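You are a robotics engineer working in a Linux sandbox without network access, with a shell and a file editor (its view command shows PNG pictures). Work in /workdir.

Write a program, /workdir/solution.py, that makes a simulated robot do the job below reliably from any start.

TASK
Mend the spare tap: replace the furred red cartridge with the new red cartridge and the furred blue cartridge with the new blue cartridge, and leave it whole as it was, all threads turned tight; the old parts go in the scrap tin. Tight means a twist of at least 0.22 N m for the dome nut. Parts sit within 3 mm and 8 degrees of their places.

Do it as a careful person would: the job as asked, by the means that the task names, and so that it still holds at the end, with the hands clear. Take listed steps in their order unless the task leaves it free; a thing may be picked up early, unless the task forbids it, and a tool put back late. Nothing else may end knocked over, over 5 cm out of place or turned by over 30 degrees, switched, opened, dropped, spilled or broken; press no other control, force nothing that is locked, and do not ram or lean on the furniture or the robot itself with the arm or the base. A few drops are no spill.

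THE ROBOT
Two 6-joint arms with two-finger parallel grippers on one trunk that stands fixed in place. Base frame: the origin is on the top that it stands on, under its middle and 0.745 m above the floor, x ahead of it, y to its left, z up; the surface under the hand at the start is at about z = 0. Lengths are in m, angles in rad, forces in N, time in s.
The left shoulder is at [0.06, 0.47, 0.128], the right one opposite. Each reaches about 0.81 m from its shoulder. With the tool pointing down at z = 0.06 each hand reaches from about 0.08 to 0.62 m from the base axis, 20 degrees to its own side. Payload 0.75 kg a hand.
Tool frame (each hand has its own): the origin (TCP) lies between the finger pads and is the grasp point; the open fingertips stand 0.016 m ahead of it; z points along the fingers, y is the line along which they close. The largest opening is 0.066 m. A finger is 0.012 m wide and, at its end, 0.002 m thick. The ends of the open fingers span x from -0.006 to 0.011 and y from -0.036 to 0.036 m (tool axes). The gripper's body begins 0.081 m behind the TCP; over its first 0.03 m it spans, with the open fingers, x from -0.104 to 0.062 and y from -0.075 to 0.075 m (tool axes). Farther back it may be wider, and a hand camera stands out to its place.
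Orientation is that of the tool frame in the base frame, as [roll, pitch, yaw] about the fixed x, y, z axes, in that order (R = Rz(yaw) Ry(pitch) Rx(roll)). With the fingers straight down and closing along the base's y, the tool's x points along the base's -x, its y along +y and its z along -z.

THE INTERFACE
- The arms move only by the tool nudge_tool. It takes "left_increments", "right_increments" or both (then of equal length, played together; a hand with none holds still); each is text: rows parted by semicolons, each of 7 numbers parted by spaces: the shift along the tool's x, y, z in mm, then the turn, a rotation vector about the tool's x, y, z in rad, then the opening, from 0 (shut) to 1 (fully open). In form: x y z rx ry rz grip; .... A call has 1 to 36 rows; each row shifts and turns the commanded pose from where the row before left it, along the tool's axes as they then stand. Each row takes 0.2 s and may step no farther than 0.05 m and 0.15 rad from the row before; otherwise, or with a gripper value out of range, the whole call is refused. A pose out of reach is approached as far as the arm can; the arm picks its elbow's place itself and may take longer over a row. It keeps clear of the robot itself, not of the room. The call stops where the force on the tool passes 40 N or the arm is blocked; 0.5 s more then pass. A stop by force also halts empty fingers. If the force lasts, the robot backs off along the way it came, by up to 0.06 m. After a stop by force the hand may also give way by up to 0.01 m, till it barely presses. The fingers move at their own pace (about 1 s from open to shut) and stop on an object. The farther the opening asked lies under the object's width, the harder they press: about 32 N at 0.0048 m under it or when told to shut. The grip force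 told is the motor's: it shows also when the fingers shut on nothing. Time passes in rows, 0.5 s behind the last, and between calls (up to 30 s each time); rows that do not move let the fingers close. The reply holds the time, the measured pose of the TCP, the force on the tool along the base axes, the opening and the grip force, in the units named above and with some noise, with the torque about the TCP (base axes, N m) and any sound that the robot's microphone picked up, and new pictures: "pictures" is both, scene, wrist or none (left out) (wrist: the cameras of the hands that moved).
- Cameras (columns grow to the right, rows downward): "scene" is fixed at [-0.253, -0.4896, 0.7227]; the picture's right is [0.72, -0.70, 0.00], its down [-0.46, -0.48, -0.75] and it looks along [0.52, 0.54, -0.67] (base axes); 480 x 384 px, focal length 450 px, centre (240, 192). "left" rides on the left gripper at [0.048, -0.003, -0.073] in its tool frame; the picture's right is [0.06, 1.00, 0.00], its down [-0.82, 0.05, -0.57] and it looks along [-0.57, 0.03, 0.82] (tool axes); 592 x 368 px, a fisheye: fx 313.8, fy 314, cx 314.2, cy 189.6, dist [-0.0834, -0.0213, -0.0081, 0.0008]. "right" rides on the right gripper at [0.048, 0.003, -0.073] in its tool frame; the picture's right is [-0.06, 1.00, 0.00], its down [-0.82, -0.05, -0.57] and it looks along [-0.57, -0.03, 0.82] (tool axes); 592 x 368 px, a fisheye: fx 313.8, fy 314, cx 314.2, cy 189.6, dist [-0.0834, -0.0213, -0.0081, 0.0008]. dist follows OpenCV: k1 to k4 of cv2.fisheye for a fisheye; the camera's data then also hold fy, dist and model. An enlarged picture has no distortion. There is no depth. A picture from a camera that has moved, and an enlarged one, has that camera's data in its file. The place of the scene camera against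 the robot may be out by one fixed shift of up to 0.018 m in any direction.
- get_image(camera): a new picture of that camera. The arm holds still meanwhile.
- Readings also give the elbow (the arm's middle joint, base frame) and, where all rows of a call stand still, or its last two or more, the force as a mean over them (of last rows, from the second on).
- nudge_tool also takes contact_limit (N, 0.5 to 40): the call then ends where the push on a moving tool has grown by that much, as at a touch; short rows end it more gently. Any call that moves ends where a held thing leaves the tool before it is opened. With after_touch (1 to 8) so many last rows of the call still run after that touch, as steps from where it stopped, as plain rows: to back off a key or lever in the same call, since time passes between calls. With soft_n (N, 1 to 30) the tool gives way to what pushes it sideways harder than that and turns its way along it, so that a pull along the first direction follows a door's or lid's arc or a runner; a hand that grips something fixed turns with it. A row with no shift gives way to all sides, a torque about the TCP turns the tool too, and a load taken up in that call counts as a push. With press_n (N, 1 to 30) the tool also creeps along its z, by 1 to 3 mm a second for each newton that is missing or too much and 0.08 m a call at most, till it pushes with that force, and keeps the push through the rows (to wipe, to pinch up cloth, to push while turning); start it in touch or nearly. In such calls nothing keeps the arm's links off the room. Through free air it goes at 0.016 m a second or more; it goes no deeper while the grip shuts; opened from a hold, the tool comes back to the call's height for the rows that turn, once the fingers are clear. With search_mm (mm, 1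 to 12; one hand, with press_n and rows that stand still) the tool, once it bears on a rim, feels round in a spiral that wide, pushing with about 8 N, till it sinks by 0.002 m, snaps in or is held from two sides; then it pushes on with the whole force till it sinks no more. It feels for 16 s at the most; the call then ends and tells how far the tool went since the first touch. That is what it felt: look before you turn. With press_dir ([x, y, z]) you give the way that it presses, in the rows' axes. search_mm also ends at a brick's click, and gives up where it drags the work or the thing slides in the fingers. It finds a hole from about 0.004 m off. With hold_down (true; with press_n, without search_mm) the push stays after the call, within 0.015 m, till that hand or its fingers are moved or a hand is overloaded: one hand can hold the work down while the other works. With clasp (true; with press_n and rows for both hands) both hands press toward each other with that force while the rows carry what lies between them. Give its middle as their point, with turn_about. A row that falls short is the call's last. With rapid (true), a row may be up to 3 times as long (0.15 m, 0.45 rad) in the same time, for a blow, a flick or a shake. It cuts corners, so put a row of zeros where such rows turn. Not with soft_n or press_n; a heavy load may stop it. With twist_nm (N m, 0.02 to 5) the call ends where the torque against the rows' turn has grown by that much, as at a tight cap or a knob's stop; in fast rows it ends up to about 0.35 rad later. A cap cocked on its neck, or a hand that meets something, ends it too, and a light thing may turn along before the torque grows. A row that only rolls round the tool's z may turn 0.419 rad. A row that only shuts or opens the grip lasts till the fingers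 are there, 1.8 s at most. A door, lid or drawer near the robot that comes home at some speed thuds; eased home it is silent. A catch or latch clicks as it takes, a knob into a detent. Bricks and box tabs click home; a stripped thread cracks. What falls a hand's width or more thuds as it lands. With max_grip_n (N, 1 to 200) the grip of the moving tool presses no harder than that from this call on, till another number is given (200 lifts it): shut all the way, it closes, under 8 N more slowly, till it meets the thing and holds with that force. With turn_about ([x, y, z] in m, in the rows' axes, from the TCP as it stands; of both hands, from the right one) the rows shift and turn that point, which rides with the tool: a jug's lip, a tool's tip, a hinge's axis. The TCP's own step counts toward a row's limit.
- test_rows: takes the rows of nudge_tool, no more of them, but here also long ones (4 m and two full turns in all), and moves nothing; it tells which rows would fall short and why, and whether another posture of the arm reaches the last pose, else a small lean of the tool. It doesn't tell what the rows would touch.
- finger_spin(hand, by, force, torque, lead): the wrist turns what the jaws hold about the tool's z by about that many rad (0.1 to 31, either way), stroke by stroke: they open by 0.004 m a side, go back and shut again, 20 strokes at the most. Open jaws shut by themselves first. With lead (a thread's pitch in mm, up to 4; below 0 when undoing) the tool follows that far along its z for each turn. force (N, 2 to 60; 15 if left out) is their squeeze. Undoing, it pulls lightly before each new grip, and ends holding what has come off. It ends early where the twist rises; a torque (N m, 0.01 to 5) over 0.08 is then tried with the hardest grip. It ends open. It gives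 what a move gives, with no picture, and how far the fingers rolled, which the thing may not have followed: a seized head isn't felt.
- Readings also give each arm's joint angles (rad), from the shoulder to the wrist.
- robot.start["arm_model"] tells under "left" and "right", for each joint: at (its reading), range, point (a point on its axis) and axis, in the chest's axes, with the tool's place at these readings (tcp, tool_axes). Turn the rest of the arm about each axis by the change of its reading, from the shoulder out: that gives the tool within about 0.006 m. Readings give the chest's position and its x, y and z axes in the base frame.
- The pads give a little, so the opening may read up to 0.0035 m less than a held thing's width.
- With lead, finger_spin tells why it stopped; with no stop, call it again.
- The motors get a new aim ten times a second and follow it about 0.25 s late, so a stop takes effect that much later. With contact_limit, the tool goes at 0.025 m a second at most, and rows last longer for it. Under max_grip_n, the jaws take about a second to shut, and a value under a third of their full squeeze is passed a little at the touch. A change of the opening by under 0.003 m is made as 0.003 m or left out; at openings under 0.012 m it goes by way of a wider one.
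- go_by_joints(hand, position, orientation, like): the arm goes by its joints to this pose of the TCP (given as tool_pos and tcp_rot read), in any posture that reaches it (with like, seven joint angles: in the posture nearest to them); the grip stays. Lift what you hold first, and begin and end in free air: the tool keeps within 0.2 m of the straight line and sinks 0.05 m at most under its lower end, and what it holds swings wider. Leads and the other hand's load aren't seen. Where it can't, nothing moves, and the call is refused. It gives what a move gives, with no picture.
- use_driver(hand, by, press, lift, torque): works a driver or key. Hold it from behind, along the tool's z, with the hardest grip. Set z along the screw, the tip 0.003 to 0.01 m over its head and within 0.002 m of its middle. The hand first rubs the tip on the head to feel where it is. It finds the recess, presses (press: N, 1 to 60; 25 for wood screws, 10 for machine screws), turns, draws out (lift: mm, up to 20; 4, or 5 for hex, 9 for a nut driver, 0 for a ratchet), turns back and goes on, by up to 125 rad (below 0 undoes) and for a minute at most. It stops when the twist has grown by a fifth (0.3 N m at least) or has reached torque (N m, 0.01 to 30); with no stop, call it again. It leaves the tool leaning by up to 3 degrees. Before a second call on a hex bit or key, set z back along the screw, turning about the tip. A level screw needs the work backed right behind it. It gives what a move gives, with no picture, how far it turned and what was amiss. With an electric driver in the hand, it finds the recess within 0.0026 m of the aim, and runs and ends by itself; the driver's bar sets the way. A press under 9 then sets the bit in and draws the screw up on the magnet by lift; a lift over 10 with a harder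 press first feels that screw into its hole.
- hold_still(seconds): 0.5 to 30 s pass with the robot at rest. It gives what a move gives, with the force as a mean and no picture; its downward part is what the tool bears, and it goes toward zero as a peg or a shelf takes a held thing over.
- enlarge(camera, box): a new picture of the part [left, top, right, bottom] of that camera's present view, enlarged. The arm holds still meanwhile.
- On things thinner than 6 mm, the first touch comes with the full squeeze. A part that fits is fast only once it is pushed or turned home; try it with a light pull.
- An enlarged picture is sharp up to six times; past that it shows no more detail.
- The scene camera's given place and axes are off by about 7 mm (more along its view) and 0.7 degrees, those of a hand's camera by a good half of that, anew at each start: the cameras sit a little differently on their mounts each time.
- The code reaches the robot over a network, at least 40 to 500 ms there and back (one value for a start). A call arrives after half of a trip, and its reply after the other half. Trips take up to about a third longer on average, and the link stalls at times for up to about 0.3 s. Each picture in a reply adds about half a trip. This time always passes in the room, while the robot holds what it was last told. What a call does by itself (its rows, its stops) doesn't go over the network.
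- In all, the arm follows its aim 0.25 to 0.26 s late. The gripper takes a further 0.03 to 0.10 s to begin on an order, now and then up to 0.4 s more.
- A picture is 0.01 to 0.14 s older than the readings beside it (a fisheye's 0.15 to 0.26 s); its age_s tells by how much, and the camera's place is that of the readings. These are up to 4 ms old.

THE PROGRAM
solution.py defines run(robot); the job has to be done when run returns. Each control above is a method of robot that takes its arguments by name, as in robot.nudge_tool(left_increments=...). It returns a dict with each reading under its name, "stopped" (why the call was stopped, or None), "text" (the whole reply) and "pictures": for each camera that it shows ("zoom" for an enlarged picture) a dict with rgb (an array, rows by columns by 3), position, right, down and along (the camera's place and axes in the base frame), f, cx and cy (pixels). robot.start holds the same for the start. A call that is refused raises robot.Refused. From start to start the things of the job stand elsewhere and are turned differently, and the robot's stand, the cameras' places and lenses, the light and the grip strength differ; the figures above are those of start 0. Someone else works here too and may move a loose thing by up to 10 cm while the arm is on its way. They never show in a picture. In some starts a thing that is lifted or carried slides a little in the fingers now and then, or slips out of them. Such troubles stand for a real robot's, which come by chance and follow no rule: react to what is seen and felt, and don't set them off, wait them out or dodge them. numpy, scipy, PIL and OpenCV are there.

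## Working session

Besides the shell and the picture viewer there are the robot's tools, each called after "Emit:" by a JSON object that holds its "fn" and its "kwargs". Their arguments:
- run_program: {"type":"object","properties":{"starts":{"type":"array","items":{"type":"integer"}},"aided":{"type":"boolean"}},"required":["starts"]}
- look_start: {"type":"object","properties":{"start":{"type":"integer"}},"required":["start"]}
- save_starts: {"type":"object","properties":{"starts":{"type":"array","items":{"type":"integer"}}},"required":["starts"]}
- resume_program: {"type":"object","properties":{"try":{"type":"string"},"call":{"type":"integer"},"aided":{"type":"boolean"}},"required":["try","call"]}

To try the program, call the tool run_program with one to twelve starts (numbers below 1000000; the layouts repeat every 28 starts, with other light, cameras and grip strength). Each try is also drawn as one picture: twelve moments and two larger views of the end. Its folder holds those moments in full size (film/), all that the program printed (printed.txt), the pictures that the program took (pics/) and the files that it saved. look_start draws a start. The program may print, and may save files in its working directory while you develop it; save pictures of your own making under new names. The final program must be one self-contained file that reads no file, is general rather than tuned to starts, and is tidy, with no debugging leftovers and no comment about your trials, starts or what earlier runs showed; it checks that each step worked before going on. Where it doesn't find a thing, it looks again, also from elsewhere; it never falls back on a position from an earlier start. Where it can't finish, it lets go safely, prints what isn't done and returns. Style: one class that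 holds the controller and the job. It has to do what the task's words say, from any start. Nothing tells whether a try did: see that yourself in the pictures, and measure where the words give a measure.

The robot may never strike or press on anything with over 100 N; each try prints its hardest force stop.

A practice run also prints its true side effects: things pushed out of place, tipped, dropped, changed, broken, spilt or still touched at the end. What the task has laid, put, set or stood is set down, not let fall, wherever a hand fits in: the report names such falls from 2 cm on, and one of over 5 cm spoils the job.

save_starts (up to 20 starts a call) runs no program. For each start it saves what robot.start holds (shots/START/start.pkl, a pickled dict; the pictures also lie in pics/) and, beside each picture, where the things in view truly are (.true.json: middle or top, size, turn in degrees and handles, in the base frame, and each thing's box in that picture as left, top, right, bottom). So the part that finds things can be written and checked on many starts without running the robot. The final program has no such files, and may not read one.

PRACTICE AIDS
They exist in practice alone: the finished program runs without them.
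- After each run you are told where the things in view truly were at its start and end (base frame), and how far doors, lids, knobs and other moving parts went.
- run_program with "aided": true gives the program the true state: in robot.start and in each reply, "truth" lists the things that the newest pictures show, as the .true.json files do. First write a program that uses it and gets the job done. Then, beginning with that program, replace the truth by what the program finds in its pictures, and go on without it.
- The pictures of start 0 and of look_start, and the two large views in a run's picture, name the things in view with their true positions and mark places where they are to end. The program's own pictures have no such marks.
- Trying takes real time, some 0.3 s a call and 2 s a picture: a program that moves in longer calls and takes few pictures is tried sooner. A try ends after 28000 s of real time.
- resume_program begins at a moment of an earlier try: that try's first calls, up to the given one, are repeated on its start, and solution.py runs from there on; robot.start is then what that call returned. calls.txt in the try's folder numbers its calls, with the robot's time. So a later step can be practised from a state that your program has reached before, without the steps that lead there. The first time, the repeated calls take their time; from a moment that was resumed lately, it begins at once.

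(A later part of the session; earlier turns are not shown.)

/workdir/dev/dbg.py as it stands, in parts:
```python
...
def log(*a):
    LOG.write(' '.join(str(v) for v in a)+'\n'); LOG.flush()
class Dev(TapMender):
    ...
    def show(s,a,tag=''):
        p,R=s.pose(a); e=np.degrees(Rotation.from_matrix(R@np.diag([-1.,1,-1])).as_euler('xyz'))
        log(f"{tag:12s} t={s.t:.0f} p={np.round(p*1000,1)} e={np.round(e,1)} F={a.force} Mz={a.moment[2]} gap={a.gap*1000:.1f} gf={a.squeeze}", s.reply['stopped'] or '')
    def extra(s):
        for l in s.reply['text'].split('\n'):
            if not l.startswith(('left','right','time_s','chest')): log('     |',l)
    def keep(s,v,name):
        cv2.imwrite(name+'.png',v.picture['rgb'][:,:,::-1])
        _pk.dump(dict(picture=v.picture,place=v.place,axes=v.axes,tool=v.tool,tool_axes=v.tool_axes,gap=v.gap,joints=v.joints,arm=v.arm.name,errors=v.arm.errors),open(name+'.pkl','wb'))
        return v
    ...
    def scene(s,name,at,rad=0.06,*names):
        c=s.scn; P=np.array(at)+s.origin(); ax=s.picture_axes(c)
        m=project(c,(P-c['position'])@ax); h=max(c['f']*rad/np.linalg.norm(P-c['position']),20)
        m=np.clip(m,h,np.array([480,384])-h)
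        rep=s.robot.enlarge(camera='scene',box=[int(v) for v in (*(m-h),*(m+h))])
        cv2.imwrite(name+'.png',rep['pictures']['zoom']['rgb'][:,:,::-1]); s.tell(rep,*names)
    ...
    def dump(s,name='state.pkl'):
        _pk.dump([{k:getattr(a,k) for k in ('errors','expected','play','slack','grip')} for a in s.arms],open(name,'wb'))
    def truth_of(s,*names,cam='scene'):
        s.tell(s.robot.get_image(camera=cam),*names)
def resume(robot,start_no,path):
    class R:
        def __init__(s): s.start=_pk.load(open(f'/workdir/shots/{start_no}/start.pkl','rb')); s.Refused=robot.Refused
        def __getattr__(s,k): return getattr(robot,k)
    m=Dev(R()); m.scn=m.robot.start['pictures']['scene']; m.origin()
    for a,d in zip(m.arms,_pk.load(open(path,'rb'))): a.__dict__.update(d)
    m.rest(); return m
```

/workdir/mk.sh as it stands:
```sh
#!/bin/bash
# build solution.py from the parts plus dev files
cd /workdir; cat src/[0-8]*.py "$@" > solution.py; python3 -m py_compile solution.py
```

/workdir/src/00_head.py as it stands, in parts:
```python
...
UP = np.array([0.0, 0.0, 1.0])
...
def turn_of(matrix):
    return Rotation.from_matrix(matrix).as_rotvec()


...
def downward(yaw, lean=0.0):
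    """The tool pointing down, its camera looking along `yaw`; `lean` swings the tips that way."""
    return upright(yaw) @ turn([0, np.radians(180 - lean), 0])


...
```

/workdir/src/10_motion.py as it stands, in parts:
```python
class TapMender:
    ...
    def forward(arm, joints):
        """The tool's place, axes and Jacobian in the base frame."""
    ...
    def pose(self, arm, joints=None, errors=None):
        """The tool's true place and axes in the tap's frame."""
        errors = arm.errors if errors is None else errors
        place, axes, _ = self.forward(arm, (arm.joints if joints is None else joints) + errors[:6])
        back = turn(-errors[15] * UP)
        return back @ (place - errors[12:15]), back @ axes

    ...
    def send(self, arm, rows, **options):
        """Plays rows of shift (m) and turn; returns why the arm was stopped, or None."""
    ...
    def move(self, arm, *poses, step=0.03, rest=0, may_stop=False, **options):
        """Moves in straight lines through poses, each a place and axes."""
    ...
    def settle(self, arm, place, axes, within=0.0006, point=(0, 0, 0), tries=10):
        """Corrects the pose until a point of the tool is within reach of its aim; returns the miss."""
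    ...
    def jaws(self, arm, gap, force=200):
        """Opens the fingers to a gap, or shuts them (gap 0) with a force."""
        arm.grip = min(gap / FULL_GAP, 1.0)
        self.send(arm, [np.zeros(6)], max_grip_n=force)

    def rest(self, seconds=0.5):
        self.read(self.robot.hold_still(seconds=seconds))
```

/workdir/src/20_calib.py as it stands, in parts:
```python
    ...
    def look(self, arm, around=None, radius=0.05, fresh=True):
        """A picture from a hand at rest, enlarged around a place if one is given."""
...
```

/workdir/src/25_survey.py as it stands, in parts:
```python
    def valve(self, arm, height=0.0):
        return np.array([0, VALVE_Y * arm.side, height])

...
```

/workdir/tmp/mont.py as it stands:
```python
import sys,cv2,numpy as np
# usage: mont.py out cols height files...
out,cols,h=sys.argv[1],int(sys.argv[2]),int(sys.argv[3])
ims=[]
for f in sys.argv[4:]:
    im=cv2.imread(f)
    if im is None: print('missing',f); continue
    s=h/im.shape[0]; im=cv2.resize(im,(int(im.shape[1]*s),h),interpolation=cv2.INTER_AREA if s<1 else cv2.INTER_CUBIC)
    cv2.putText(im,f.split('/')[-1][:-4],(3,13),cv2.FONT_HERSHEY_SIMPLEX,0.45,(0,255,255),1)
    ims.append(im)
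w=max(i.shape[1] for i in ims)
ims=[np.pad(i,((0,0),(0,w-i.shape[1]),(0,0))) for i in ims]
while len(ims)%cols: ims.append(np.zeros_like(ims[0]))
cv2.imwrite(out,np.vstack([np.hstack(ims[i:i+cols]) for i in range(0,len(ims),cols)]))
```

```bash
cd /workdir/runs/012_start8; grep -v "0. 90. 86" log.txt | cut -c1-230
```

```text
back         t=453 p=[ -0.5 -89.5  89.6] e=[  -0.1   -0.  -149.8] F=[-7.  -7.5  0.5] Mz=-0.02 gap=60.0 gf=0.1 
grip         t=454 p=[  0.4 -90.2  89.6] e=[  -0.1   -0.1 -149.8] F=[-3.4 -3.1  2. ] Mz=-0.01 gap=46.1 gf=32.8 
press        t=455 p=[  0.4 -90.2  89.5] e=[  -0.1   -0.1 -149.8] F=[-5.3 -5.7  3.8] Mz=-0.01 gap=46.1 gf=32.5 
turn         t=459 p=[  0.4 -90.3  89.1] e=[  0.2  -0.  110.8] F=[-6.1 -6.6  5.2] Mz=0.07 gap=46.1 gf=33.2 
turn         t=462 p=[  0.1 -89.9  88.7] e=[ 0.   0.3 10.7] F=[-4.  -4.4  4.6] Mz=0.12 gap=46.1 gf=32.8 
turn         t=465 p=[  0.4 -89.8  88.4] e=[ -0.2  -0.  -89.2] F=[-8.1 -7.2  1.1] Mz=0.04 gap=46.1 gf=32.8 
     T dome nut [  0. -90.  90.] yaw 120.0 tilt 0 [0.072, 0.107] [0.047, 0.047, 0.035]
     T dome nut [  0. -90.  90.] yaw 120.0 tilt 0 [0.072, 0.107] [0.047, 0.047, 0.035]
back         t=484 p=[  0.3 -90.8  89. ] e=[  -0.1   -0.2 -149.7] F=[11.9 11.4  1.4] Mz=0.07 gap=60.0 gf=0.0 
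grip         t=485 p=[ -0.4 -90.2  89.3] e=[  -0.    -0.2 -149.7] F=[ 5.7  5.7 -0.7] Mz=0.01 gap=46.1 gf=33.1 
press        t=486 p=[ -0.3 -90.2  89.3] e=[  -0.    -0.2 -149.7] F=[8.4 9.6 0. ] Mz=-0.02 gap=46.1 gf=32.9 
turn         t=490 p=[ -0.2 -89.3  88.9] e=[ -0.4  -0.2 111.3] F=[ 9.3 10.1  0.4] Mz=0.03 gap=46.1 gf=33.2 
turn         t=493 p=[  0.9 -89.7  88.9] e=[ 0.1 -0.5 11.5] F=[9.2 8.5 1.1] Mz=0.02 gap=46.1 gf=32.9 
turn         t=496 p=[  0.3 -91.   88.3] e=[  0.3   0.1 -88.5] F=[10.5 11.2  0.5] Mz=0.09 gap=46.1 gf=32.1 
     T dome nut [  0. -90.  88.] yaw -179.0 tilt 0 [0.071, 0.106] [0.047, 0.047, 0.035]
     T dome nut [  0. -90.  88.] yaw -179.0 tilt 0 [0.071, 0.106] [0.047, 0.047, 0.035]
back         t=511 p=[ -0.3 -90.   89.3] e=[  -0.2    0.1 -150.3] F=[-8.1 -7.7  0.2] Mz=0.0 gap=60.0 gf=0.1 
grip         t=512 p=[ -0.2 -90.1  89.1] e=[  -0.2    0.1 -150.2] F=[-9.  -8.4  0.1] Mz=-0.01 gap=46.1 gf=32.9 
press        t=513 p=[ -0.2 -90.1  89. ] e=[  -0.2    0.1 -150.2] F=[-9.7 -9.3  3.7] Mz=-0.03 gap=46.1 gf=33.2 
turn         t=518 p=[  0.2 -89.6  88.7] e=[ -0.2  -0.2 110.4] F=[-7.9 -6.3  2.2] Mz=0.03 gap=46.1 gf=33.3 
turn         t=521 p=[  0.7 -89.7  88.2] e=[ 0.2 -0.2 10.1] F=[-5.3 -5.3  3.2] Mz=0.04 gap=46.1 gf=32.9 
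turn         t=525 p=[  0.6 -90.   87.7] e=[  0.1   0.2 -89.6] F=[-6.5 -7.6  2.5] Mz=0.04 gap=46.1 gf=32.8 
     T dome nut [  1. -90.  87.] yaw -118.0 tilt 0 [0.07, 0.105] [0.047, 0.047, 0.035]
     T dome nut [  1. -90.  87.] yaw -118.0 tilt 0 [0.07, 0.105] [0.047, 0.047, 0.035]
back         t=536 p=[ -0.1 -90.2  87.4] e=[   0.3   -0.2 -149.7] F=[-1.3 -1.  -7.2] Mz=-0.02 gap=60.0 gf=0.1 
grip         t=538 p=[ -0.3 -90.   87.4] e=[   0.2   -0.2 -149.7] F=[-1.  -0.6 -2.9] Mz=-0.05 gap=46.1 gf=32.4 
press        t=539 p=[ -0.3 -90.   87.4] e=[   0.2   -0.2 -149.7] F=[ 2.7  2.9 -0.2] Mz=-0.02 gap=46.1 gf=33.0 
turn         t=542 p=[  0.1 -88.6  87.1] e=[ -0.3   0.1 111.1] F=[ 9.3 10.2  0. ] Mz=0.07 gap=46.1 gf=32.9 
turn         t=546 p=[  1.  -89.5  86.8] e=[-0.2 -0.5 19.1] F=[-2.7 -1.9 -0.6] Mz=-0.57 gap=46.1 gf=32.6 stopped in row 14 (right hand): the torque grew by the amount asked; the commanded pose is now the measured one
     | stopped in row 14 (right hand): the torque grew by the amount asked; the commanded pose is now the measured one
     T dome nut [  0. -90.  86.] yaw 50.0 tilt 0 [0.069, 0.104] [0.047, 0.047, 0.035]
more         t=548 p=[  1.  -89.5  86.9] e=[-0.2 -0.5 19.4] F=[-2.4 -3.   0.2] Mz=0.11 gap=46.1 gf=32.4 
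     T dome nut [  0. -90.  86.] yaw 50.0 tilt 0 [0.069, 0.104] [0.047, 0.047, 0.035]
     T spare tap [-41.   0.  79.] yaw -90.0 tilt 0 [0.009, 0.15] [0.27, 0.203, 0.141]
     T spare tap leaflet [289.  40. 133.] yaw -89.0 tilt 0 [0.0, 0.265] [0.42, 0.193, 0.265]
more         t=550 p=[  1.  -89.6  86.9] e=[-0.3 -0.5 18. ] F=[-2.5 -2.6  0. ] Mz=0.59 gap=46.1 gf=32.5 
     T dome nut [  0. -90.  86.] yaw 49.0 tilt 0 [0.069, 0.104] [0.047, 0.047, 0.035]
     T spare tap [-41.   0.  79.] yaw -90.0 tilt 0 [0.009, 0.15] [0.27, 0.203, 0.141]
     T spare tap leaflet [289.  40. 133.] yaw -89.0 tilt 0 [0.0, 0.265] [0.42, 0.193, 0.265]
more         t=552 p=[  0.8 -89.7  86.9] e=[-0.5 -0.6 15.2] F=[-5.  -6.5  0.1] Mz=0.66 gap=46.1 gf=33.0 
     T dome nut [  0. -90.  86.] yaw 47.0 tilt 0 [0.069, 0.104] [0.047, 0.047, 0.035]
     T spare tap [-41.   0.  79.] yaw -90.0 tilt 0 [0.009, 0.15] [0.27, 0.203, 0.141]
     T spare tap leaflet [289.  40. 133.] yaw -89.0 tilt 0 [0.0, 0.265] [0.42, 0.193, 0.265]
more         t=554 p=[  0.8 -89.7  86.9] e=[-0.4 -0.7 13. ] F=[-0.3 -1.6  0.4] Mz=0.81 gap=46.1 gf=33.1 
     T dome nut [  0. -90.  86.] yaw 45.0 tilt 0 [0.069, 0.104] [0.047, 0.047, 0.035]
     T spare tap [-41.   0.  79.] yaw -90.0 tilt 0 [0.009, 0.15] [0.27, 0.203, 0.141]
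     T spare tap leaflet [289.  40. 133.] yaw -89.0 tilt 0 [0.0, 0.265] [0.42, 0.193, 0.265]
more         t=556 p=[  0.9 -89.7  86.9] e=[-0.4 -0.6  9.6] F=[ 0.  -0.3 -0.3] Mz=0.78 gap=46.2 gf=33.0 
     T dome nut [  0. -90.  86.] yaw 44.0 tilt 0 [0.069, 0.104] [0.047, 0.047, 0.035]
     T spare tap [-41.   0.  79.] yaw -90.0 tilt 0 [0.009, 0.15] [0.27, 0.203, 0.141]
     T spare tap leaflet [289.  40. 133.] yaw -89.0 tilt 0 [0.0, 0.265] [0.42, 0.193, 0.265]
more         t=558 p=[  0.8 -89.7  86.9] e=[-0.3 -0.6  6.8] F=[3.9 3.1 1.4] Mz=0.77 gap=46.6 gf=32.9 
     T dome nut [ 1. 90. 86.] yaw -90.0 tilt 0 [0.069, 0.104] [0.047, 0.047, 0.035]
     T dome nut [  0. -90.  86.] yaw 43.0 tilt 0 [0.069, 0.104] [0.047, 0.047, 0.035]
     T spare tap [-41.   0.  79.] yaw -90.0 tilt 0 [0.009, 0.15] [0.27, 0.203, 0.141]
     T spare tap leaflet [289.  40. 133.] yaw -89.0 tilt 0 [0.0, 0.265] [0.42, 0.193, 0.265]
more         t=560 p=[  0.1 -89.7  86.9] e=[-0.3 -0.5  3.6] F=[2.7 3.3 3.5] Mz=0.72 gap=46.9 gf=32.7 
     T dome nut [ 1. 90. 86.] yaw -90.0 tilt 0 [0.069, 0.104] [0.047, 0.047, 0.035]
     T dome nut [  0. -90.  86.] yaw 42.0 tilt 0 [0.069, 0.104] [0.047, 0.047, 0.035]
     T spare tap [-41.   0.  79.] yaw -90.0 tilt 0 [0.009, 0.15] [0.27, 0.203, 0.141]
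     T spare tap leaflet [289.  40. 133.] yaw -89.0 tilt 0 [0.0, 0.265] [0.42, 0.193, 0.265]
more         t=562 p=[ -0.3 -89.7  86.9] e=[-0.3 -0.5  0.7] F=[1.8 1.1 4.8] Mz=0.79 gap=47.1 gf=32.9 
     T dome nut [ 1. 90. 86.] yaw -90.0 tilt 0 [0.069, 0.104] [0.047, 0.047, 0.035]
     T dome nut [  0. -90.  86.] yaw 41.0 tilt 0 [0.069, 0.104] [0.047, 0.047, 0.035]
     T spare tap [-41.   0.  79.] yaw -90.0 tilt 0 [0.009, 0.15] [0.27, 0.203, 0.141]
     T spare tap leaflet [289.  40. 133.] yaw -89.0 tilt 0 [0.0, 0.265] [0.42, 0.193, 0.265]
more         t=565 p=[ -1.2 -89.5  86.4] e=[-0.3 -0.4 -2.4] F=[-2.4 -1.1  4.6] Mz=0.72 gap=47.3 gf=33.3 
     T dome nut [ 1. 90. 86.] yaw -90.0 tilt 0 [0.069, 0.104] [0.047, 0.047, 0.035]
     T dome nut [  0. -90.  86.] yaw 40.0 tilt 0 [0.069, 0.104] [0.047, 0.047, 0.035]
     T spare tap [-41.   1.  79.] yaw -90.0 tilt 0 [0.009, 0.15] [0.27, 0.203, 0.141]
     T spare tap leaflet [289.  40. 133.] yaw -89.0 tilt 0 [0.0, 0.265] [0.42, 0.193, 0.265]
more         t=567 p=[ -2.2 -89.4  86.5] e=[-0.3 -0.2 -5.9] F=[-3.7 -2.2  4.7] Mz=0.58 gap=47.3 gf=33.0 
     T dome nut [ 1. 91. 86.] yaw -90.0 tilt 0 [0.069, 0.104] [0.047, 0.047, 0.035]
     T dome nut [  0. -89.  86.] yaw 39.0 tilt 0 [0.069, 0.104] [0.047, 0.047, 0.035]
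     T spare tap [-41.   1.  79.] yaw -90.0 tilt 0 [0.009, 0.15] [0.27, 0.203, 0.141]
     T spare tap leaflet [289.  40. 133.] yaw -89.0 tilt 0 [0.0, 0.265] [0.42, 0.193, 0.265]
more         t=569 p=[ -3.4 -88.6  86.7] e=[-0.3  0.1 -9.9] F=[-7.5 -4.7  2.7] Mz=0.38 gap=46.6 gf=32.6 
     T dome nut [ 1. 91. 86.] yaw -90.0 tilt 0 [0.069, 0.104] [0.047, 0.047, 0.035]
     T dome nut [  0. -89.  86.] yaw 39.0 tilt 0 [0.069, 0.104] [0.047, 0.047, 0.035]
     T spare tap [-41.   1.  79.] yaw -90.0 tilt 0 [0.009, 0.15] [0.27, 0.203, 0.141]
     T spare tap leaflet [289.  40. 133.] yaw -89.0 tilt 0 [0.0, 0.265] [0.42, 0.193, 0.265]
more         t=571 p=[ -4.3 -88.2  86.5] e=[ -0.1   0.3 -12.5] F=[-4.9 -1.4  3.5] Mz=0.35 gap=46.1 gf=32.8 
     T dome nut [ 1. 91. 86.] yaw -90.0 tilt 0 [0.069, 0.104] [0.047, 0.047, 0.035]
     T dome nut [  1. -89.  86.] yaw 39.0 tilt 0 [0.069, 0.104] [0.047, 0.047, 0.035]
     T spare tap [-41.   1.  79.] yaw -90.0 tilt 0 [0.009, 0.15] [0.27, 0.203, 0.141]
     T spare tap leaflet [289.  40. 133.] yaw -89.0 tilt 0 [0.0, 0.265] [0.42, 0.193, 0.265]
     T dome nut [ 1. 91. 86.] yaw -90.0 tilt 0 [0.069, 0.104] [0.047, 0.047, 0.035]
     T dome nut [  1. -89.  86.] yaw 39.0 tilt 0 [0.069, 0.104] [0.047, 0.047, 0.035]
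```

```bash
cd /workdir; tail -1 runs/012_start8/calls.txt; cat > dev/e9.py <<'EOF'
def run(robot):
    m=resume(robot,8,'/workdir/runs/012_start8/state.pkl'); a=m.right
    V=m.valve(a); R=downward(90)
    P=np.array([.056,-.24,0])
    m.jaws(a,.066); m.move(a,(V+.17*UP,downward(0)),(P+.17*UP,R),(P+.06*UP,R)); m.keep(m.look(a,P+.025*UP,.045),'p0')
    m.move(a,(P+.028*UP,R),step=.01); m.settle(a,P+.028*UP,R); m.jaws(a,0); m.show(a,'head')
    m.move(a,(P+.17*UP,R),(V+.17*UP,R)); m.settle(a,V+.155*UP,R); m.truth_of('cold'); m.show(a,'over')
    m.keep(m.look(a,m.pose(a)[0],.045),'p1')
    for z in (.145,.14,.135,.13,.126):
        m.move(a,(V+z*UP,R),step=.003,may_stop=True); m.show(a,f'on{z}'); m.extra(); m.truth_of('cold')
    for k in range(8):
        st=m.send(a,[np.r_[0,0,.001,0,0,0]]*2+[np.zeros(6)]*2); m.show(a,'push'); m.extra(); m.truth_of('cold')
        if st or 'click' in m.reply['text']: break
    m.scene('s0',V+.11*UP,.05)
    m.jaws(a,.066); m.show(a,'open'); m.truth_of('cold'); m.move(a,(V+.17*UP,R)); m.truth_of('cold','spare tap')
    # side views of the spout and of the gripper
    l=m.left
    l.errors[12:]=a.errors[12:]
    m.move(a,([-.07,-.13,.2],downward(90)),([-.07,-.13,.12],downward(90,60))); m.keep(m.look(a),'sp0')
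    m.move(a,([-.12,-.13,.2],downward(90,20))); m.keep(m.look(a),'sp1')
    m.move(a,([-.08,-.02,.22],downward(90))); m.keep(m.look(a),'sp2')
    m.move(a,([0,-.2,.15],downward(0))); m.scene('g0',[0,-.2,.25],.16); m.show(a,'g0')
    m.move(a,([0,-.2,.15],downward(90))); m.scene('g1',[0,-.2,.25],.16); m.show(a,'g1')
    m.move(a,([0,-.2,.15],downward(180))); m.scene('g2',[0,-.2,.25],.16); m.show(a,'g2')
    m.move(a,([0,-.2,.15],downward(-90))); m.scene('g3',[0,-.2,.25],.16); m.show(a,'g3')
    m.dump()
EOF
./mk.sh dev/dbg.py dev/e9.py
```

```text
407 572.2 s enlarge
```

Emit:
{"fn": "resume_program", "kwargs": {"try": "012_start8", "call": 407, "aided": true}}

```text
start 8: the program ran to its end; ended at 652 s after 66 calls; force stops 0; side effects: none; picture: runs/013_start8/film.png
truly, at the start (base frame, m): new red cartridge middle [0.247, -0.235, 0.04], turned 122.0 degrees; new blue cartridge middle [0.466, -0.092, 0.04], turned -88.0 degrees; dome nut middle [0.36, 0.04, 0.086], turned -90.0 degrees; hot tap head middle [0.36, 0.04, 0.123], turned -90.0 degrees; dome nut middle [0.36, -0.14, 0.086], turned -90.0 degrees; cold tap head middle [0.36, -0.14, 0.123], turned -90.0 degrees; scrap top [0.36, 0.178, 0.013], turned -90.0 degrees; spare tap middle [0.319, -0.05, 0.079], turned -90.0 degrees; green work board middle [0.33, -0.05, 0.005], turned -90.0 degrees; scrap tin middle [0.36, 0.178, 0.021], turned -90.0 degrees; spare tap leaflet middle [0.649, -0.01, 0.133], turned -89.0 degrees
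truly, at the end (base frame, m): new red cartridge middle [0.247, -0.235, 0.04], turned 122.0 degrees; new blue cartridge middle [0.466, -0.092, 0.04], turned -88.0 degrees; dome nut middle [0.361, 0.04, 0.086], turned -90.0 degrees; hot tap head middle [0.361, 0.04, 0.123], turned -90.0 degrees; dome nut middle [0.36, -0.14, 0.086], turned 39.0 degrees; cold tap head middle [0.361, -0.138, 0.131], turned -88.0 degrees; scrap top [0.361, 0.178, 0.013], turned -90.0 degrees; spare tap middle [0.319, -0.049, 0.079], turned -90.0 degrees; green work board middle [0.33, -0.05, 0.005], turned -90.0 degrees; scrap tin middle [0.361, 0.178, 0.021], turned -90.0 degrees; spare tap leaflet middle [0.649, -0.01, 0.133], turned -89.0 degrees
```

```bash
cd /workdir/runs/013_start8; grep -v "0. 90. 86" log.txt | cut -c1-230;  python3 ../../tmp/mont.py ../../tmp/m.png 3 400 p0.png p1.png s0.png sp0.png sp1.png sp2.png g0.png g1.png g3.png
```

```text
head         t=588 p=[  55.7 -240.    29.8] e=[-0.3 -0.2 89.6] F=[ 3.8 -0.2 -0.4] Mz=-0.03 gap=53.7 gf=33.1 
     T cold tap head [  0. -90. 150.] yaw -90.0 tilt 0 [0.134, 0.166] [0.057, 0.057, 0.032]
over         t=595 p=[ -0.1 -90.7 154.6] e=[-0.2 -0.2 90.1] F=[11.6 14.1  2.3] Mz=0.03 gap=53.7 gf=33.0 
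on0.145      t=598 p=[  0.5 -89.3 145.1] e=[-0.1 -0.3 89.7] F=[1.5 1.1 4.5] Mz=0.03 gap=53.7 gf=33.1 
     T cold tap head [  1. -88. 141.] yaw -90.0 tilt 0 [0.124, 0.157] [0.057, 0.057, 0.032]
on0.14       t=599 p=[  1.5 -89.5 142.4] e=[-0.3 -0.2 90.1] F=[-0.4  0.8  7.3] Mz=-0.02 gap=53.7 gf=33.2 
     T cold tap head [  1. -88. 138.] yaw -90.0 tilt 2 [0.122, 0.155] [0.057, 0.057, 0.032]
on0.135      t=600 p=[  1.6 -88.9 137.4] e=[-0.6 -0.5 90. ] F=[ 7.4  8.  13. ] Mz=0.08 gap=53.2 gf=31.4 
     T cold tap head [  1. -88. 135.] yaw -90.0 tilt 5 [0.115, 0.154] [0.057, 0.057, 0.032]
on0.13       t=601 p=[  1.6 -89.  136.1] e=[-0.6 -0.5 90.3] F=[ 3.7  3.1 12.2] Mz=0.01 gap=53.2 gf=31.0 
     T cold tap head [  1. -88. 134.] yaw -90.0 tilt 6 [0.114, 0.153] [0.057, 0.057, 0.032]
on0.126      t=603 p=[  2.1 -88.8 132.9] e=[-0.9 -0.8 90. ] F=[11.3 10.5 24.4] Mz=0.13 gap=53.0 gf=30.9 
     T cold tap head [  2. -88. 132.] yaw -90.0 tilt 8 [0.111, 0.154] [0.057, 0.057, 0.032]
push         t=604 p=[  2.6 -88.7 132.4] e=[-1.  -0.8 90. ] F=[10.2  6.9 24.5] Mz=0.15 gap=52.7 gf=29.4 
     T cold tap head [  2. -88. 132.] yaw -90.0 tilt 8 [0.111, 0.154] [0.057, 0.057, 0.032]
push         t=606 p=[  2.3 -88.8 131.9] e=[-0.9 -0.9 90. ] F=[10.4  7.1 28. ] Mz=0.19 gap=52.7 gf=30.0 
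     T cold tap head [  2. -88. 132.] yaw -90.0 tilt 7 [0.111, 0.153] [0.057, 0.057, 0.032]
push         t=608 p=[  2.8 -89.1 122.5] e=[-0.9 -0.7 89.7] F=[11.1  8.6 16.1] Mz=0.09 gap=50.5 gf=29.3 
     T cold tap head [  2. -88. 132.] yaw -89.0 tilt 9 [0.11, 0.154] [0.057, 0.057, 0.032]
push         t=609 p=[  2.8 -89.2 119.9] e=[-0.6 -0.4 89.5] F=[ 6.2  3.4 14.6] Mz=-0.04 gap=50.0 gf=27.6 
     T cold tap head [  2. -88. 132.] yaw -89.0 tilt 9 [0.109, 0.154] [0.057, 0.057, 0.032]
push         t=611 p=[  2.9 -89.4 117. ] e=[-0.3 -0.3 89.5] F=[ 9.   7.1 16.4] Mz=-0.05 gap=49.3 gf=32.1 
     T cold tap head [  2. -88. 132.] yaw -89.0 tilt 9 [0.109, 0.154] [0.057, 0.057, 0.032]
push         t=612 p=[  2.5 -89.2 114.9] e=[-0.3 -0.4 89.6] F=[13.9 12.2 18.2] Mz=-0.05 gap=48.6 gf=29.8 
     T cold tap head [  2. -88. 132.] yaw -88.0 tilt 8 [0.11, 0.153] [0.057, 0.057, 0.032]
push         t=614 p=[  1.9 -89.3 114. ] e=[-0.3 -0.7 89.6] F=[13.9 12.8 21.1] Mz=-0.01 gap=48.5 gf=28.6 
     T cold tap head [  1. -88. 131.] yaw -88.0 tilt 7 [0.111, 0.152] [0.057, 0.057, 0.032]
push         t=615 p=[  1.8 -89.3 113.8] e=[-0.3 -0.7 89.6] F=[12.   9.5 21.4] Mz=0.01 gap=48.5 gf=29.9 
     T cold tap head [  1. -88. 131.] yaw -88.0 tilt 7 [0.111, 0.152] [0.057, 0.057, 0.032]
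open         t=617 p=[ -3.6 -91.2 102.2] e=[ 1.   0.8 89.9] F=[2.6 0.6 4.3] Mz=-0.03 gap=65.5 gf=0.0 
     T cold tap head [  1. -88. 131.] yaw -88.0 tilt 7 [0.111, 0.152] [0.057, 0.057, 0.032]
     T cold tap head [  1. -88. 131.] yaw -88.0 tilt 7 [0.111, 0.152] [0.057, 0.057, 0.032]
     T spare tap [-41.   1.  79.] yaw -90.0 tilt 0 [0.009, 0.15] [0.27, 0.203, 0.141]
     T spare tap leaflet [289.  40. 133.] yaw -89.0 tilt 0 [0.0, 0.265] [0.42, 0.193, 0.265]
g0           t=638 p=[  -2.5 -199.3  153.8] e=[ 0.8  0.6 -0.1] F=[10.6  8.6  2.9] Mz=0.01 gap=65.5 gf=0.0 
g1           t=641 p=[   1.2 -202.7  145.1] e=[-0.1  0.5 89.9] F=[-0.9 -1.3  2.9] Mz=-0.01 gap=65.5 gf=0.1 
g2           t=644 p=[  -3.2 -200.   150.1] e=[  -0.1   -0.7 -180. ] F=[-1.3  0.6 -5.8] Mz=-0.05 gap=65.5 gf=0.2 
g3           t=652 p=[   3.1 -200.5  146.8] e=[  0.2  -0.3 -90. ] F=[-4.1 -2.9 -0.4] Mz=0.06 gap=65.5 gf=0.1 
```

View /workdir/tmp/m.png

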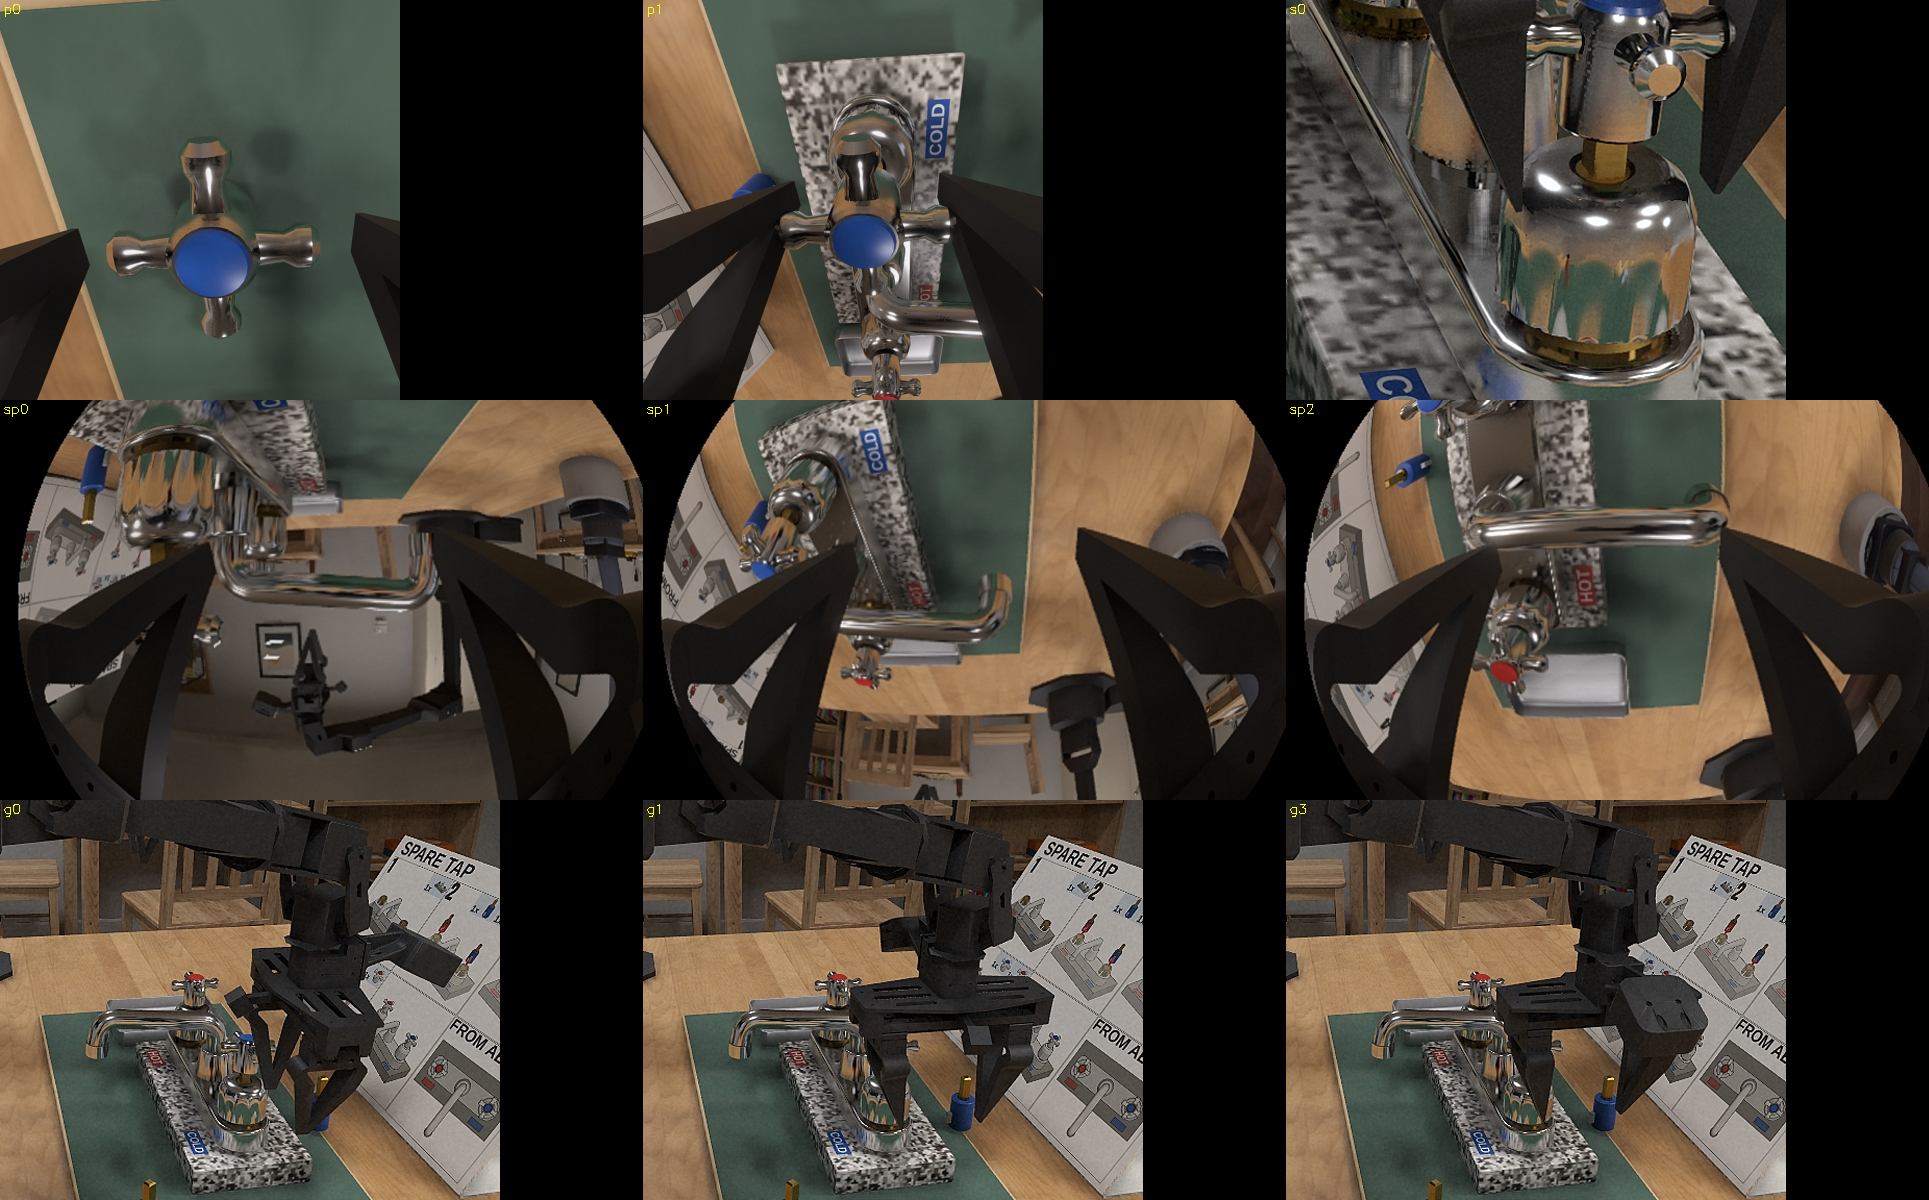

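```bash
cd /workdir; cat > dev/e9.py <<'EOF'
def run(robot):
    m=resume(robot,8,'/workdir/runs/012_start8/state.pkl'); a=m.right
    V=m.valve(a)+[.0007,.0007,0]; R=downward(90)
    P=np.array([.056,-.24,0])
    m.jaws(a,.066); m.move(a,(V+.17*UP,downward(0)),(P+.17*UP,R),(P+.06*UP,R))
    m.move(a,(P+.028*UP,R),step=.01); m.settle(a,P+.028*UP,R); m.jaws(a,0); m.show(a,'head')
    m.move(a,(P+.17*UP,R),(V+.17*UP,R)); dz=m.pose(a)[0][2]
    off=np.array([0,-.001,.0046])
    for trial,(err,yaw) in enumerate([([0,0,0],0),([.001,.001,0],0),([0,0,0],5),([-.0015,0,0],-3)]):
        R=downward(90+yaw); W=V+off+err
        m.move(a,(W+.146*UP,R),step=.01); m.settle(a,W+.1445*UP,R,.0003); m.show(a,f'over{trial}'); m.truth_of('cold')
        m.move(a,(W+.136*UP,R),step=.002,may_stop=True); m.show(a,'in'); m.truth_of('cold')
        m.jaws(a,.06); m.show(a,'open'); m.extra(); m.truth_of('cold')
        m.move(a,(V+.175*UP,R)); m.jaws(a,0,10); m.keep(m.look(a,V+.135*UP,.03),f'q{trial}')
        C=V-R@[.0046,0,.0155]
        m.settle(a,C+.152*UP,R); m.show(a,'over cap')
        for k in range(12):
            st=m.send(a,[np.r_[0,0,.001,0,0,0]]*(8 if k==0 else 3)+[np.zeros(6)]*2); m.show(a,'push'); m.extra(); 
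            if st or 'click' in m.reply['text'] or a.force[2]>30: break
        m.truth_of('cold','spare tap')
        R=downward(90)
        m.move(a,(V+.175*UP,R)); m.jaws(a,.066); m.move(a,(V+.127*UP,R),step=.01); m.settle(a,V+.127*UP,R); m.jaws(a,0); m.show(a,'regrip')
        off=np.array([0,0,m.pose(a)[0][2]-.123])
        for z in (.135,.145,.155,.16):
            m.move(a,(V+z*UP,R),step=.005,may_stop=True); m.show(a,f'pull{z}'); m.extra()
            if m.pose(a)[0][2]>.15: break
    m.dump()
EOF
./mk.sh dev/dbg.py dev/e9.py
```

```text
(no output)
```

Emit:
{"fn": "resume_program", "kwargs": {"try": "012_start8", "call": 407, "aided": true}}

```text
start 8: the program crashed; ended at 719 s after 106 calls; force stops 6, the hardest at 42 N; side effects: dm cold head is still touched; picture: runs/014_start8/film.png
truly, at the start (base frame, m): new red cartridge middle [0.247, -0.235, 0.04], turned 122.0 degrees; new blue cartridge middle [0.466, -0.092, 0.04], turned -88.0 degrees; dome nut middle [0.36, 0.04, 0.086], turned -90.0 degrees; hot tap head middle [0.36, 0.04, 0.123], turned -90.0 degrees; dome nut middle [0.36, -0.14, 0.086], turned -90.0 degrees; cold tap head middle [0.36, -0.14, 0.123], turned -90.0 degrees; scrap top [0.36, 0.178, 0.013], turned -90.0 degrees; spare tap middle [0.319, -0.05, 0.079], turned -90.0 degrees; green work board middle [0.33, -0.05, 0.005], turned -90.0 degrees; scrap tin middle [0.36, 0.178, 0.021], turned -90.0 degrees; spare tap leaflet middle [0.649, -0.01, 0.133], turned -89.0 degrees
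truly, at the end (base frame, m): new red cartridge middle [0.248, -0.234, 0.04], turned 122.0 degrees; new blue cartridge middle [0.467, -0.091, 0.04], turned -88.0 degrees; dome nut middle [0.362, 0.041, 0.086], turned -90.0 degrees; hot tap head middle [0.362, 0.041, 0.123], turned -90.0 degrees; dome nut middle [0.362, -0.139, 0.086], turned 39.0 degrees; cold tap head middle [0.362, -0.139, 0.123], turned -88.0 degrees; scrap top [0.361, 0.179, 0.013], turned -90.0 degrees; spare tap middle [0.321, -0.049, 0.079], turned -90.0 degrees; green work board middle [0.331, -0.049, 0.004], turned -90.0 degrees; scrap tin middle [0.361, 0.179, 0.021], turned -90.0 degrees; spare tap leaflet middle [0.649, -0.01, 0.133], turned -89.0 degrees
Traceback (most recent call last):
  File "solution.py", line 618, in run
    m.move(a,(W+.146*UP,R),step=.01); m.settle(a,W+.1445*UP,R,.0003); m.show(a,f'over{trial}'); m.truth_of('cold')
    ~~~~~~^^^^^^^^^^^^^^^^^^^^^^^^^^
  File "solution.py", line 281, in move
    raise Trouble(f"the {arm.name} arm was stopped: {stopped}")
<run_path>.Trouble: the right arm was stopped: stopped in row 3 (right hand): the force on the tool passed its limit at 40 N (the readings are from after the stop); the commanded pose is now the measured one
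```

```bash
cd /workdir/runs/014_start8; grep -v "0. 90. 86\|leaflet" log.txt | cut -c1-120 | sed 's/\[0.057, 0.057, 0.032\]//'
```

```text
head         t=588 p=[  55.8 -239.9   27.8] e=[ 0.   0.3 90.4] F=[-2.8 -2.4  4.1] Mz=0.02 gap=53.2 gf=33.4 
over0        t=606 p=[ -0.7 -92.3 147.9] e=[ 0.3  0.5 90.4] F=[-10.  -10.5  -4. ] Mz=-0.01 gap=53.4 gf=33.1 
     T cold tap head [ -1. -91. 145.] yaw -91.0 tilt 0 [0.129, 0.161] 
in           t=608 p=[  0.5 -90.1 141.4] e=[ 0.2  0.2 89.9] F=[0.1 1.  4.4] Mz=0.03 gap=53.4 gf=33.4 
     T cold tap head [  1. -89. 139.] yaw -91.0 tilt 0 [0.122, 0.155] 
open         t=609 p=[  0.9 -90.2 140.2] e=[ 0.1  0.1 89.5] F=[3.3 3.2 5.7] Mz=0.06 gap=60.4 gf=0.0 
     T cold tap head [  1. -89. 124.] yaw -88.0 tilt 0 [0.108, 0.14] 
over cap     t=621 p=[  0.3 -84.3 167.8] e=[ 0.1 -0.1 89.8] F=[-3.1 -1.6 -7.1] Mz=0.0 gap=0.0 gf=22.4 
push         t=624 p=[  2.3 -82.4 165.9] e=[-0.5 -0.7 89.7] F=[10.4 11.2  4.3] Mz=0.01 gap=0.0 gf=22.3 
push         t=625 p=[  3.  -83.  163.4] e=[-0.5 -0.8 89.7] F=[ 9.6 12.1  3.3] Mz=0.0 gap=0.0 gf=22.4 
push         t=627 p=[  3.1 -82.7 161.5] e=[-0.5 -0.9 89.7] F=[10.6 12.1  3.8] Mz=0.08 gap=0.0 gf=22.1 
push         t=628 p=[  2.7 -83.2 157.8] e=[-0.5 -0.8 89.8] F=[ 9.9 11.4  4. ] Mz=0.0 gap=0.0 gf=23.0 
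push         t=630 p=[  2.6 -83.  156.2] e=[-0.7 -0.9 89.8] F=[11.3 12.1  5.8] Mz=0.04 gap=0.0 gf=21.8 
push         t=631 p=[  2.7 -83.  156.1] e=[-0.8 -1.1 89.8] F=[7.5 9.1 9.3] Mz=-0.03 gap=0.0 gf=22.4 
push         t=633 p=[  2.9 -82.9 156. ] e=[-0.9 -1.2 89.8] F=[ 7.2  5.6 11. ] Mz=0.0 gap=0.0 gf=21.7 
push         t=634 p=[  2.9 -82.9 156. ] e=[-1.3 -1.5 89.8] F=[ 2.2  3.1 11. ] Mz=-0.02 gap=0.0 gf=22.4 
push         t=636 p=[  2.9 -82.9 156. ] e=[-1.5 -1.9 89.7] F=[ 5.5  4.6 15.8] Mz=0.06 gap=0.0 gf=22.2 
push         t=638 p=[  2.8 -82.9 155.9] e=[-1.7 -2.1 89.7] F=[ 4.4  4.7 17.9] Mz=-0.02 gap=0.0 gf=22.5 
push         t=639 p=[  3.  -82.9 155.8] e=[-2.  -2.3 89.7] F=[ 3.5  2.7 20.1] Mz=0.02 gap=0.0 gf=21.9 
push         t=641 p=[  3.4 -82.7 156. ] e=[-2.2 -2.6 89.7] F=[ 2.   0.7 22.9] Mz=0.01 gap=0.0 gf=22.3 
     T cold tap head [  2. -89. 124.] yaw -88.0 tilt 1 [0.107, 0.141] 
     T spare tap [-40.   1.  79.] yaw -90.0 tilt 0 [0.009, 0.15] [0.27, 0.203, 0.141]
regrip       t=649 p=[  0.9 -89.4 126.9] e=[-0.5 -0.1 90. ] F=[5.9 7.6 0.3] Mz=-0.02 gap=53.2 gf=33.5 
pull0.135    t=650 p=[  0.9 -89.5 132.7] e=[ 0.1  0.  90. ] F=[ -5.3  -5.2 -21. ] Mz=-0.03 gap=53.2 gf=32.3 
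pull0.145    t=651 p=[  1.6 -89.4 146.6] e=[ 0.3  0.5 89.8] F=[-0.7 -1.7 -9.2] Mz=0.0 gap=53.2 gf=33.3 
pull0.155    t=652 p=[  1.  -88.5 156. ] e=[-0.2 -0.2 90.1] F=[ 4.2  4.2 -4.4] Mz=0.01 gap=53.2 gf=33.6 
over1        t=660 p=[  1.5 -88.5 147.7] e=[ 0.  -0.1 89.7] F=[12.9 12.1  1.8] Mz=-0.04 gap=53.2 gf=32.7 
     T cold tap head [  2. -89. 145.] yaw -89.0 tilt 1 [0.129, 0.162] 
in           t=661 p=[  2.1 -88.  141.1] e=[-0.2 -0.2 90.1] F=[ 2.8  2.8 10.1] Mz=-0.04 gap=53.0 gf=33.0 
     T cold tap head [  2. -88. 139.] yaw -89.0 tilt 0 [0.123, 0.155] 
open         t=662 p=[  2.1 -87.8 139.8] e=[-0.4  0.1 90.3] F=[0.  0.2 3.6] Mz=-0.04 gap=60.2 gf=0.1 
     T cold tap head [  1. -89. 125.] yaw -89.0 tilt 1 [0.108, 0.141] 
over cap     t=674 p=[  0.1 -84.7 167.4] e=[-0.2  0.  90.2] F=[12.5 12.6  2.5] Mz=0.01 gap=0.7 gf=0.1 
push         t=677 p=[ -0.8 -84.6 162.8] e=[-0.2  0.  90.1] F=[10.7 12.2  3.8] Mz=0.01 gap=0.7 gf=0.1 
push         t=678 p=[ -0.3 -84.1 161.7] e=[-0.5 -0.2 90.1] F=[10.  11.1  4.2] Mz=0.01 gap=0.7 gf=0.1 
push         t=680 p=[ -0.3 -84.1 159. ] e=[-0.5 -0.2 90.1] F=[10.1  9.7  3.6] Mz=0.03 gap=0.7 gf=0.0 
push         t=682 p=[  0.1 -83.7 158.6] e=[-0.6 -0.4 90.2] F=[8.5 8.9 4.4] Mz=0.03 gap=0.7 gf=0.1 
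push         t=683 p=[  0.  -83.7 156.3] e=[-0.6 -0.4 90.2] F=[6.9 7.8 4.9] Mz=0.01 gap=0.7 gf=0.0 
push         t=685 p=[  0.2 -83.6 156.3] e=[-0.7 -0.5 90.2] F=[8.3 8.5 8.9] Mz=0.0 gap=0.5 gf=0.1 
push         t=686 p=[  0.1 -83.7 156.2] e=[-1.2 -1.  90.2] F=[ 9.5  9.6 12.1] Mz=0.02 gap=0.5 gf=0.1 
push         t=688 p=[  0.1 -83.8 156.1] e=[-1.4 -1.3 90.2] F=[ 8.9  9.1 14.6] Mz=-0.01 gap=0.5 gf=0.0 
push         t=689 p=[  0.2 -83.6 155.9] e=[-1.7 -1.6 90.2] F=[ 7.7  6.4 17.6] Mz=0.0 gap=0.5 gf=0.0 
push         t=691 p=[  0.3 -83.6 155.9] e=[-1.7 -1.7 90.2] F=[ 6.8  4.7 19.5] Mz=0.03 gap=0.7 gf=0.4 
push         t=692 p=[  0.4 -83.5 155.9] e=[-2.2 -2.1 90.2] F=[ 4.9  4.  21.1] Mz=-0.01 gap=0.9 gf=0.5 
push         t=694 p=[  0.5 -83.2 155.8] e=[-2.2 -2.2 90.2] F=[ 4.   1.9 23.8] Mz=-0.01 gap=1.0 gf=0.8 
     T cold tap head [  1. -89. 124.] yaw -89.0 tilt 1 [0.108, 0.141] 
     T spare tap [-40.   1.  79.] yaw -90.0 tilt 0 [0.009, 0.15] [0.27, 0.203, 0.141]
regrip       t=715 p=[ -1.6 -83.  149.6] e=[-2.2 -2.5 90.6] F=[-9.7 -3.4 29.6] Mz=-0.01 gap=47.1 gf=33.0 
pull0.135    t=717 p=[ -1.3 -83.1 149.8] e=[-1.2 -2.2 90.7] F=[-19.7  -7.2  29.2] Mz=-0.1 gap=46.9 gf=32.9 
     | stops so far: 5, the hardest at 42 N
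pull0.145    t=718 p=[ -0.9 -83.1 150. ] e=[-0.5 -1.5 90.7] F=[-20.6  -7.9  28.7] Mz=0.05 gap=46.9 gf=33.2 
     | stops so far: 5, the hardest at 42 N
```

```bash
cd /workdir; grep -n "enlarge" runs/014_start8/calls.txt | tail -3; cat > dev/e10.py <<'EOF'
def run(robot):
    m=resume(robot,8,'/workdir/runs/012_start8/state.pkl'); a=m.right
    V=m.valve(a)+[.0007,.0007,0]; R=downward(90)
    a.grip=0; m.jaws(a,0)
    C=V-R@[.0046,0,.0155]
    m.settle(a,C+.146*UP,R); m.show(a,'over cap')
    K=np.array([80,80,80,10,10,10.])
    def tau():
        p,_,J=m.forward(a,a.joints); return J.T@np.r_[a.force,a.moment]
    def go(q0,q1):
        p,A,_=m.forward(a,q0); p1,A1,_=m.forward(a,q1)
        return m.send(a,[np.r_[A.T@(p1-p),turn_of(A.T@A1)]/3]*3+[np.zeros(6)]*3)
    m.move(a,(C+.140*UP,R),step=.002); m.rest(); m.show(a,'touch')
    q0=a.joints.copy(); cmd=q0+a.slack; c0=cmd.copy(); t0=tau()
    J=m.forward(a,q0+a.errors[:6])[2]
    for k in range(16):
        new=cmd+J.T@[0,0,-1.5,0,0,0]/K
        st=go(cmd,new); cmd=new; m.show(a,'push'); m.extra()
        log('   lag',np.degrees(cmd-c0-(a.joints-q0)),'tau',tau()-t0)
        if st or a.force[2]>35: break
    m.truth_of('cold','spare tap')
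    if not st: go(cmd,c0)
    m.show(a,'undone')
    m.move(a,(V+.175*UP,R)); m.show(a,'up'); m.truth_of('cold','spare tap')
    # free-air lags
    rng=np.random.default_rng(1); q0=a.joints.copy(); cmd=q0+a.slack; c0=cmd.copy(); m.rest(); t0=tau()
    for k in range(8):
        new=c0+np.radians([2,2,2,2,2,2])*rng.choice([-1,1],6)*[1,.8,.5,1,1,1]; go(cmd,new); cmd=new
        log('   lag',np.degrees(cmd-c0-(a.joints-q0)),'tau',tau()-t0)
    m.dump()
EOF
./mk.sh dev/dbg.py dev/e10.py
```

```text
407:407 572.2 s enlarge
438:438 615.4 s enlarge
479:479 668.6 s enlarge
```

Emit:
{"fn": "resume_program", "kwargs": {"try": "014_start8", "call": 438, "aided": true}}

```text
start 8: the program ran to its end; ended at 650 s after 26 calls; force stops 1, the hardest at 40 N; side effects: none; picture: runs/015_start8/film.png
truly, at the start (base frame, m): new red cartridge middle [0.247, -0.235, 0.04], turned 122.0 degrees; new blue cartridge middle [0.466, -0.092, 0.04], turned -88.0 degrees; dome nut middle [0.36, 0.04, 0.086], turned -90.0 degrees; hot tap head middle [0.36, 0.04, 0.123], turned -90.0 degrees; dome nut middle [0.36, -0.14, 0.086], turned -90.0 degrees; cold tap head middle [0.36, -0.14, 0.123], turned -90.0 degrees; scrap top [0.36, 0.178, 0.013], turned -90.0 degrees; spare tap middle [0.319, -0.05, 0.079], turned -90.0 degrees; green work board middle [0.33, -0.05, 0.005], turned -90.0 degrees; scrap tin middle [0.36, 0.178, 0.021], turned -90.0 degrees; spare tap leaflet middle [0.649, -0.01, 0.133], turned -89.0 degrees
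truly, at the end (base frame, m): new red cartridge middle [0.247, -0.235, 0.04], turned 122.0 degrees; new blue cartridge middle [0.466, -0.092, 0.04], turned -88.0 degrees; dome nut middle [0.361, 0.041, 0.086], turned -90.0 degrees; hot tap head middle [0.361, 0.041, 0.123], turned -90.0 degrees; dome nut middle [0.361, -0.139, 0.086], turned 39.0 degrees; cold tap head middle [0.361, -0.14, 0.124], turned -88.0 degrees; scrap top [0.361, 0.178, 0.013], turned -90.0 degrees; spare tap middle [0.319, -0.049, 0.079], turned -90.0 degrees; green work board middle [0.33, -0.05, 0.005], turned -90.0 degrees; scrap tin middle [0.361, 0.178, 0.021], turned -90.0 degrees; spare tap leaflet middle [0.649, -0.01, 0.133], turned -89.0 degrees
```

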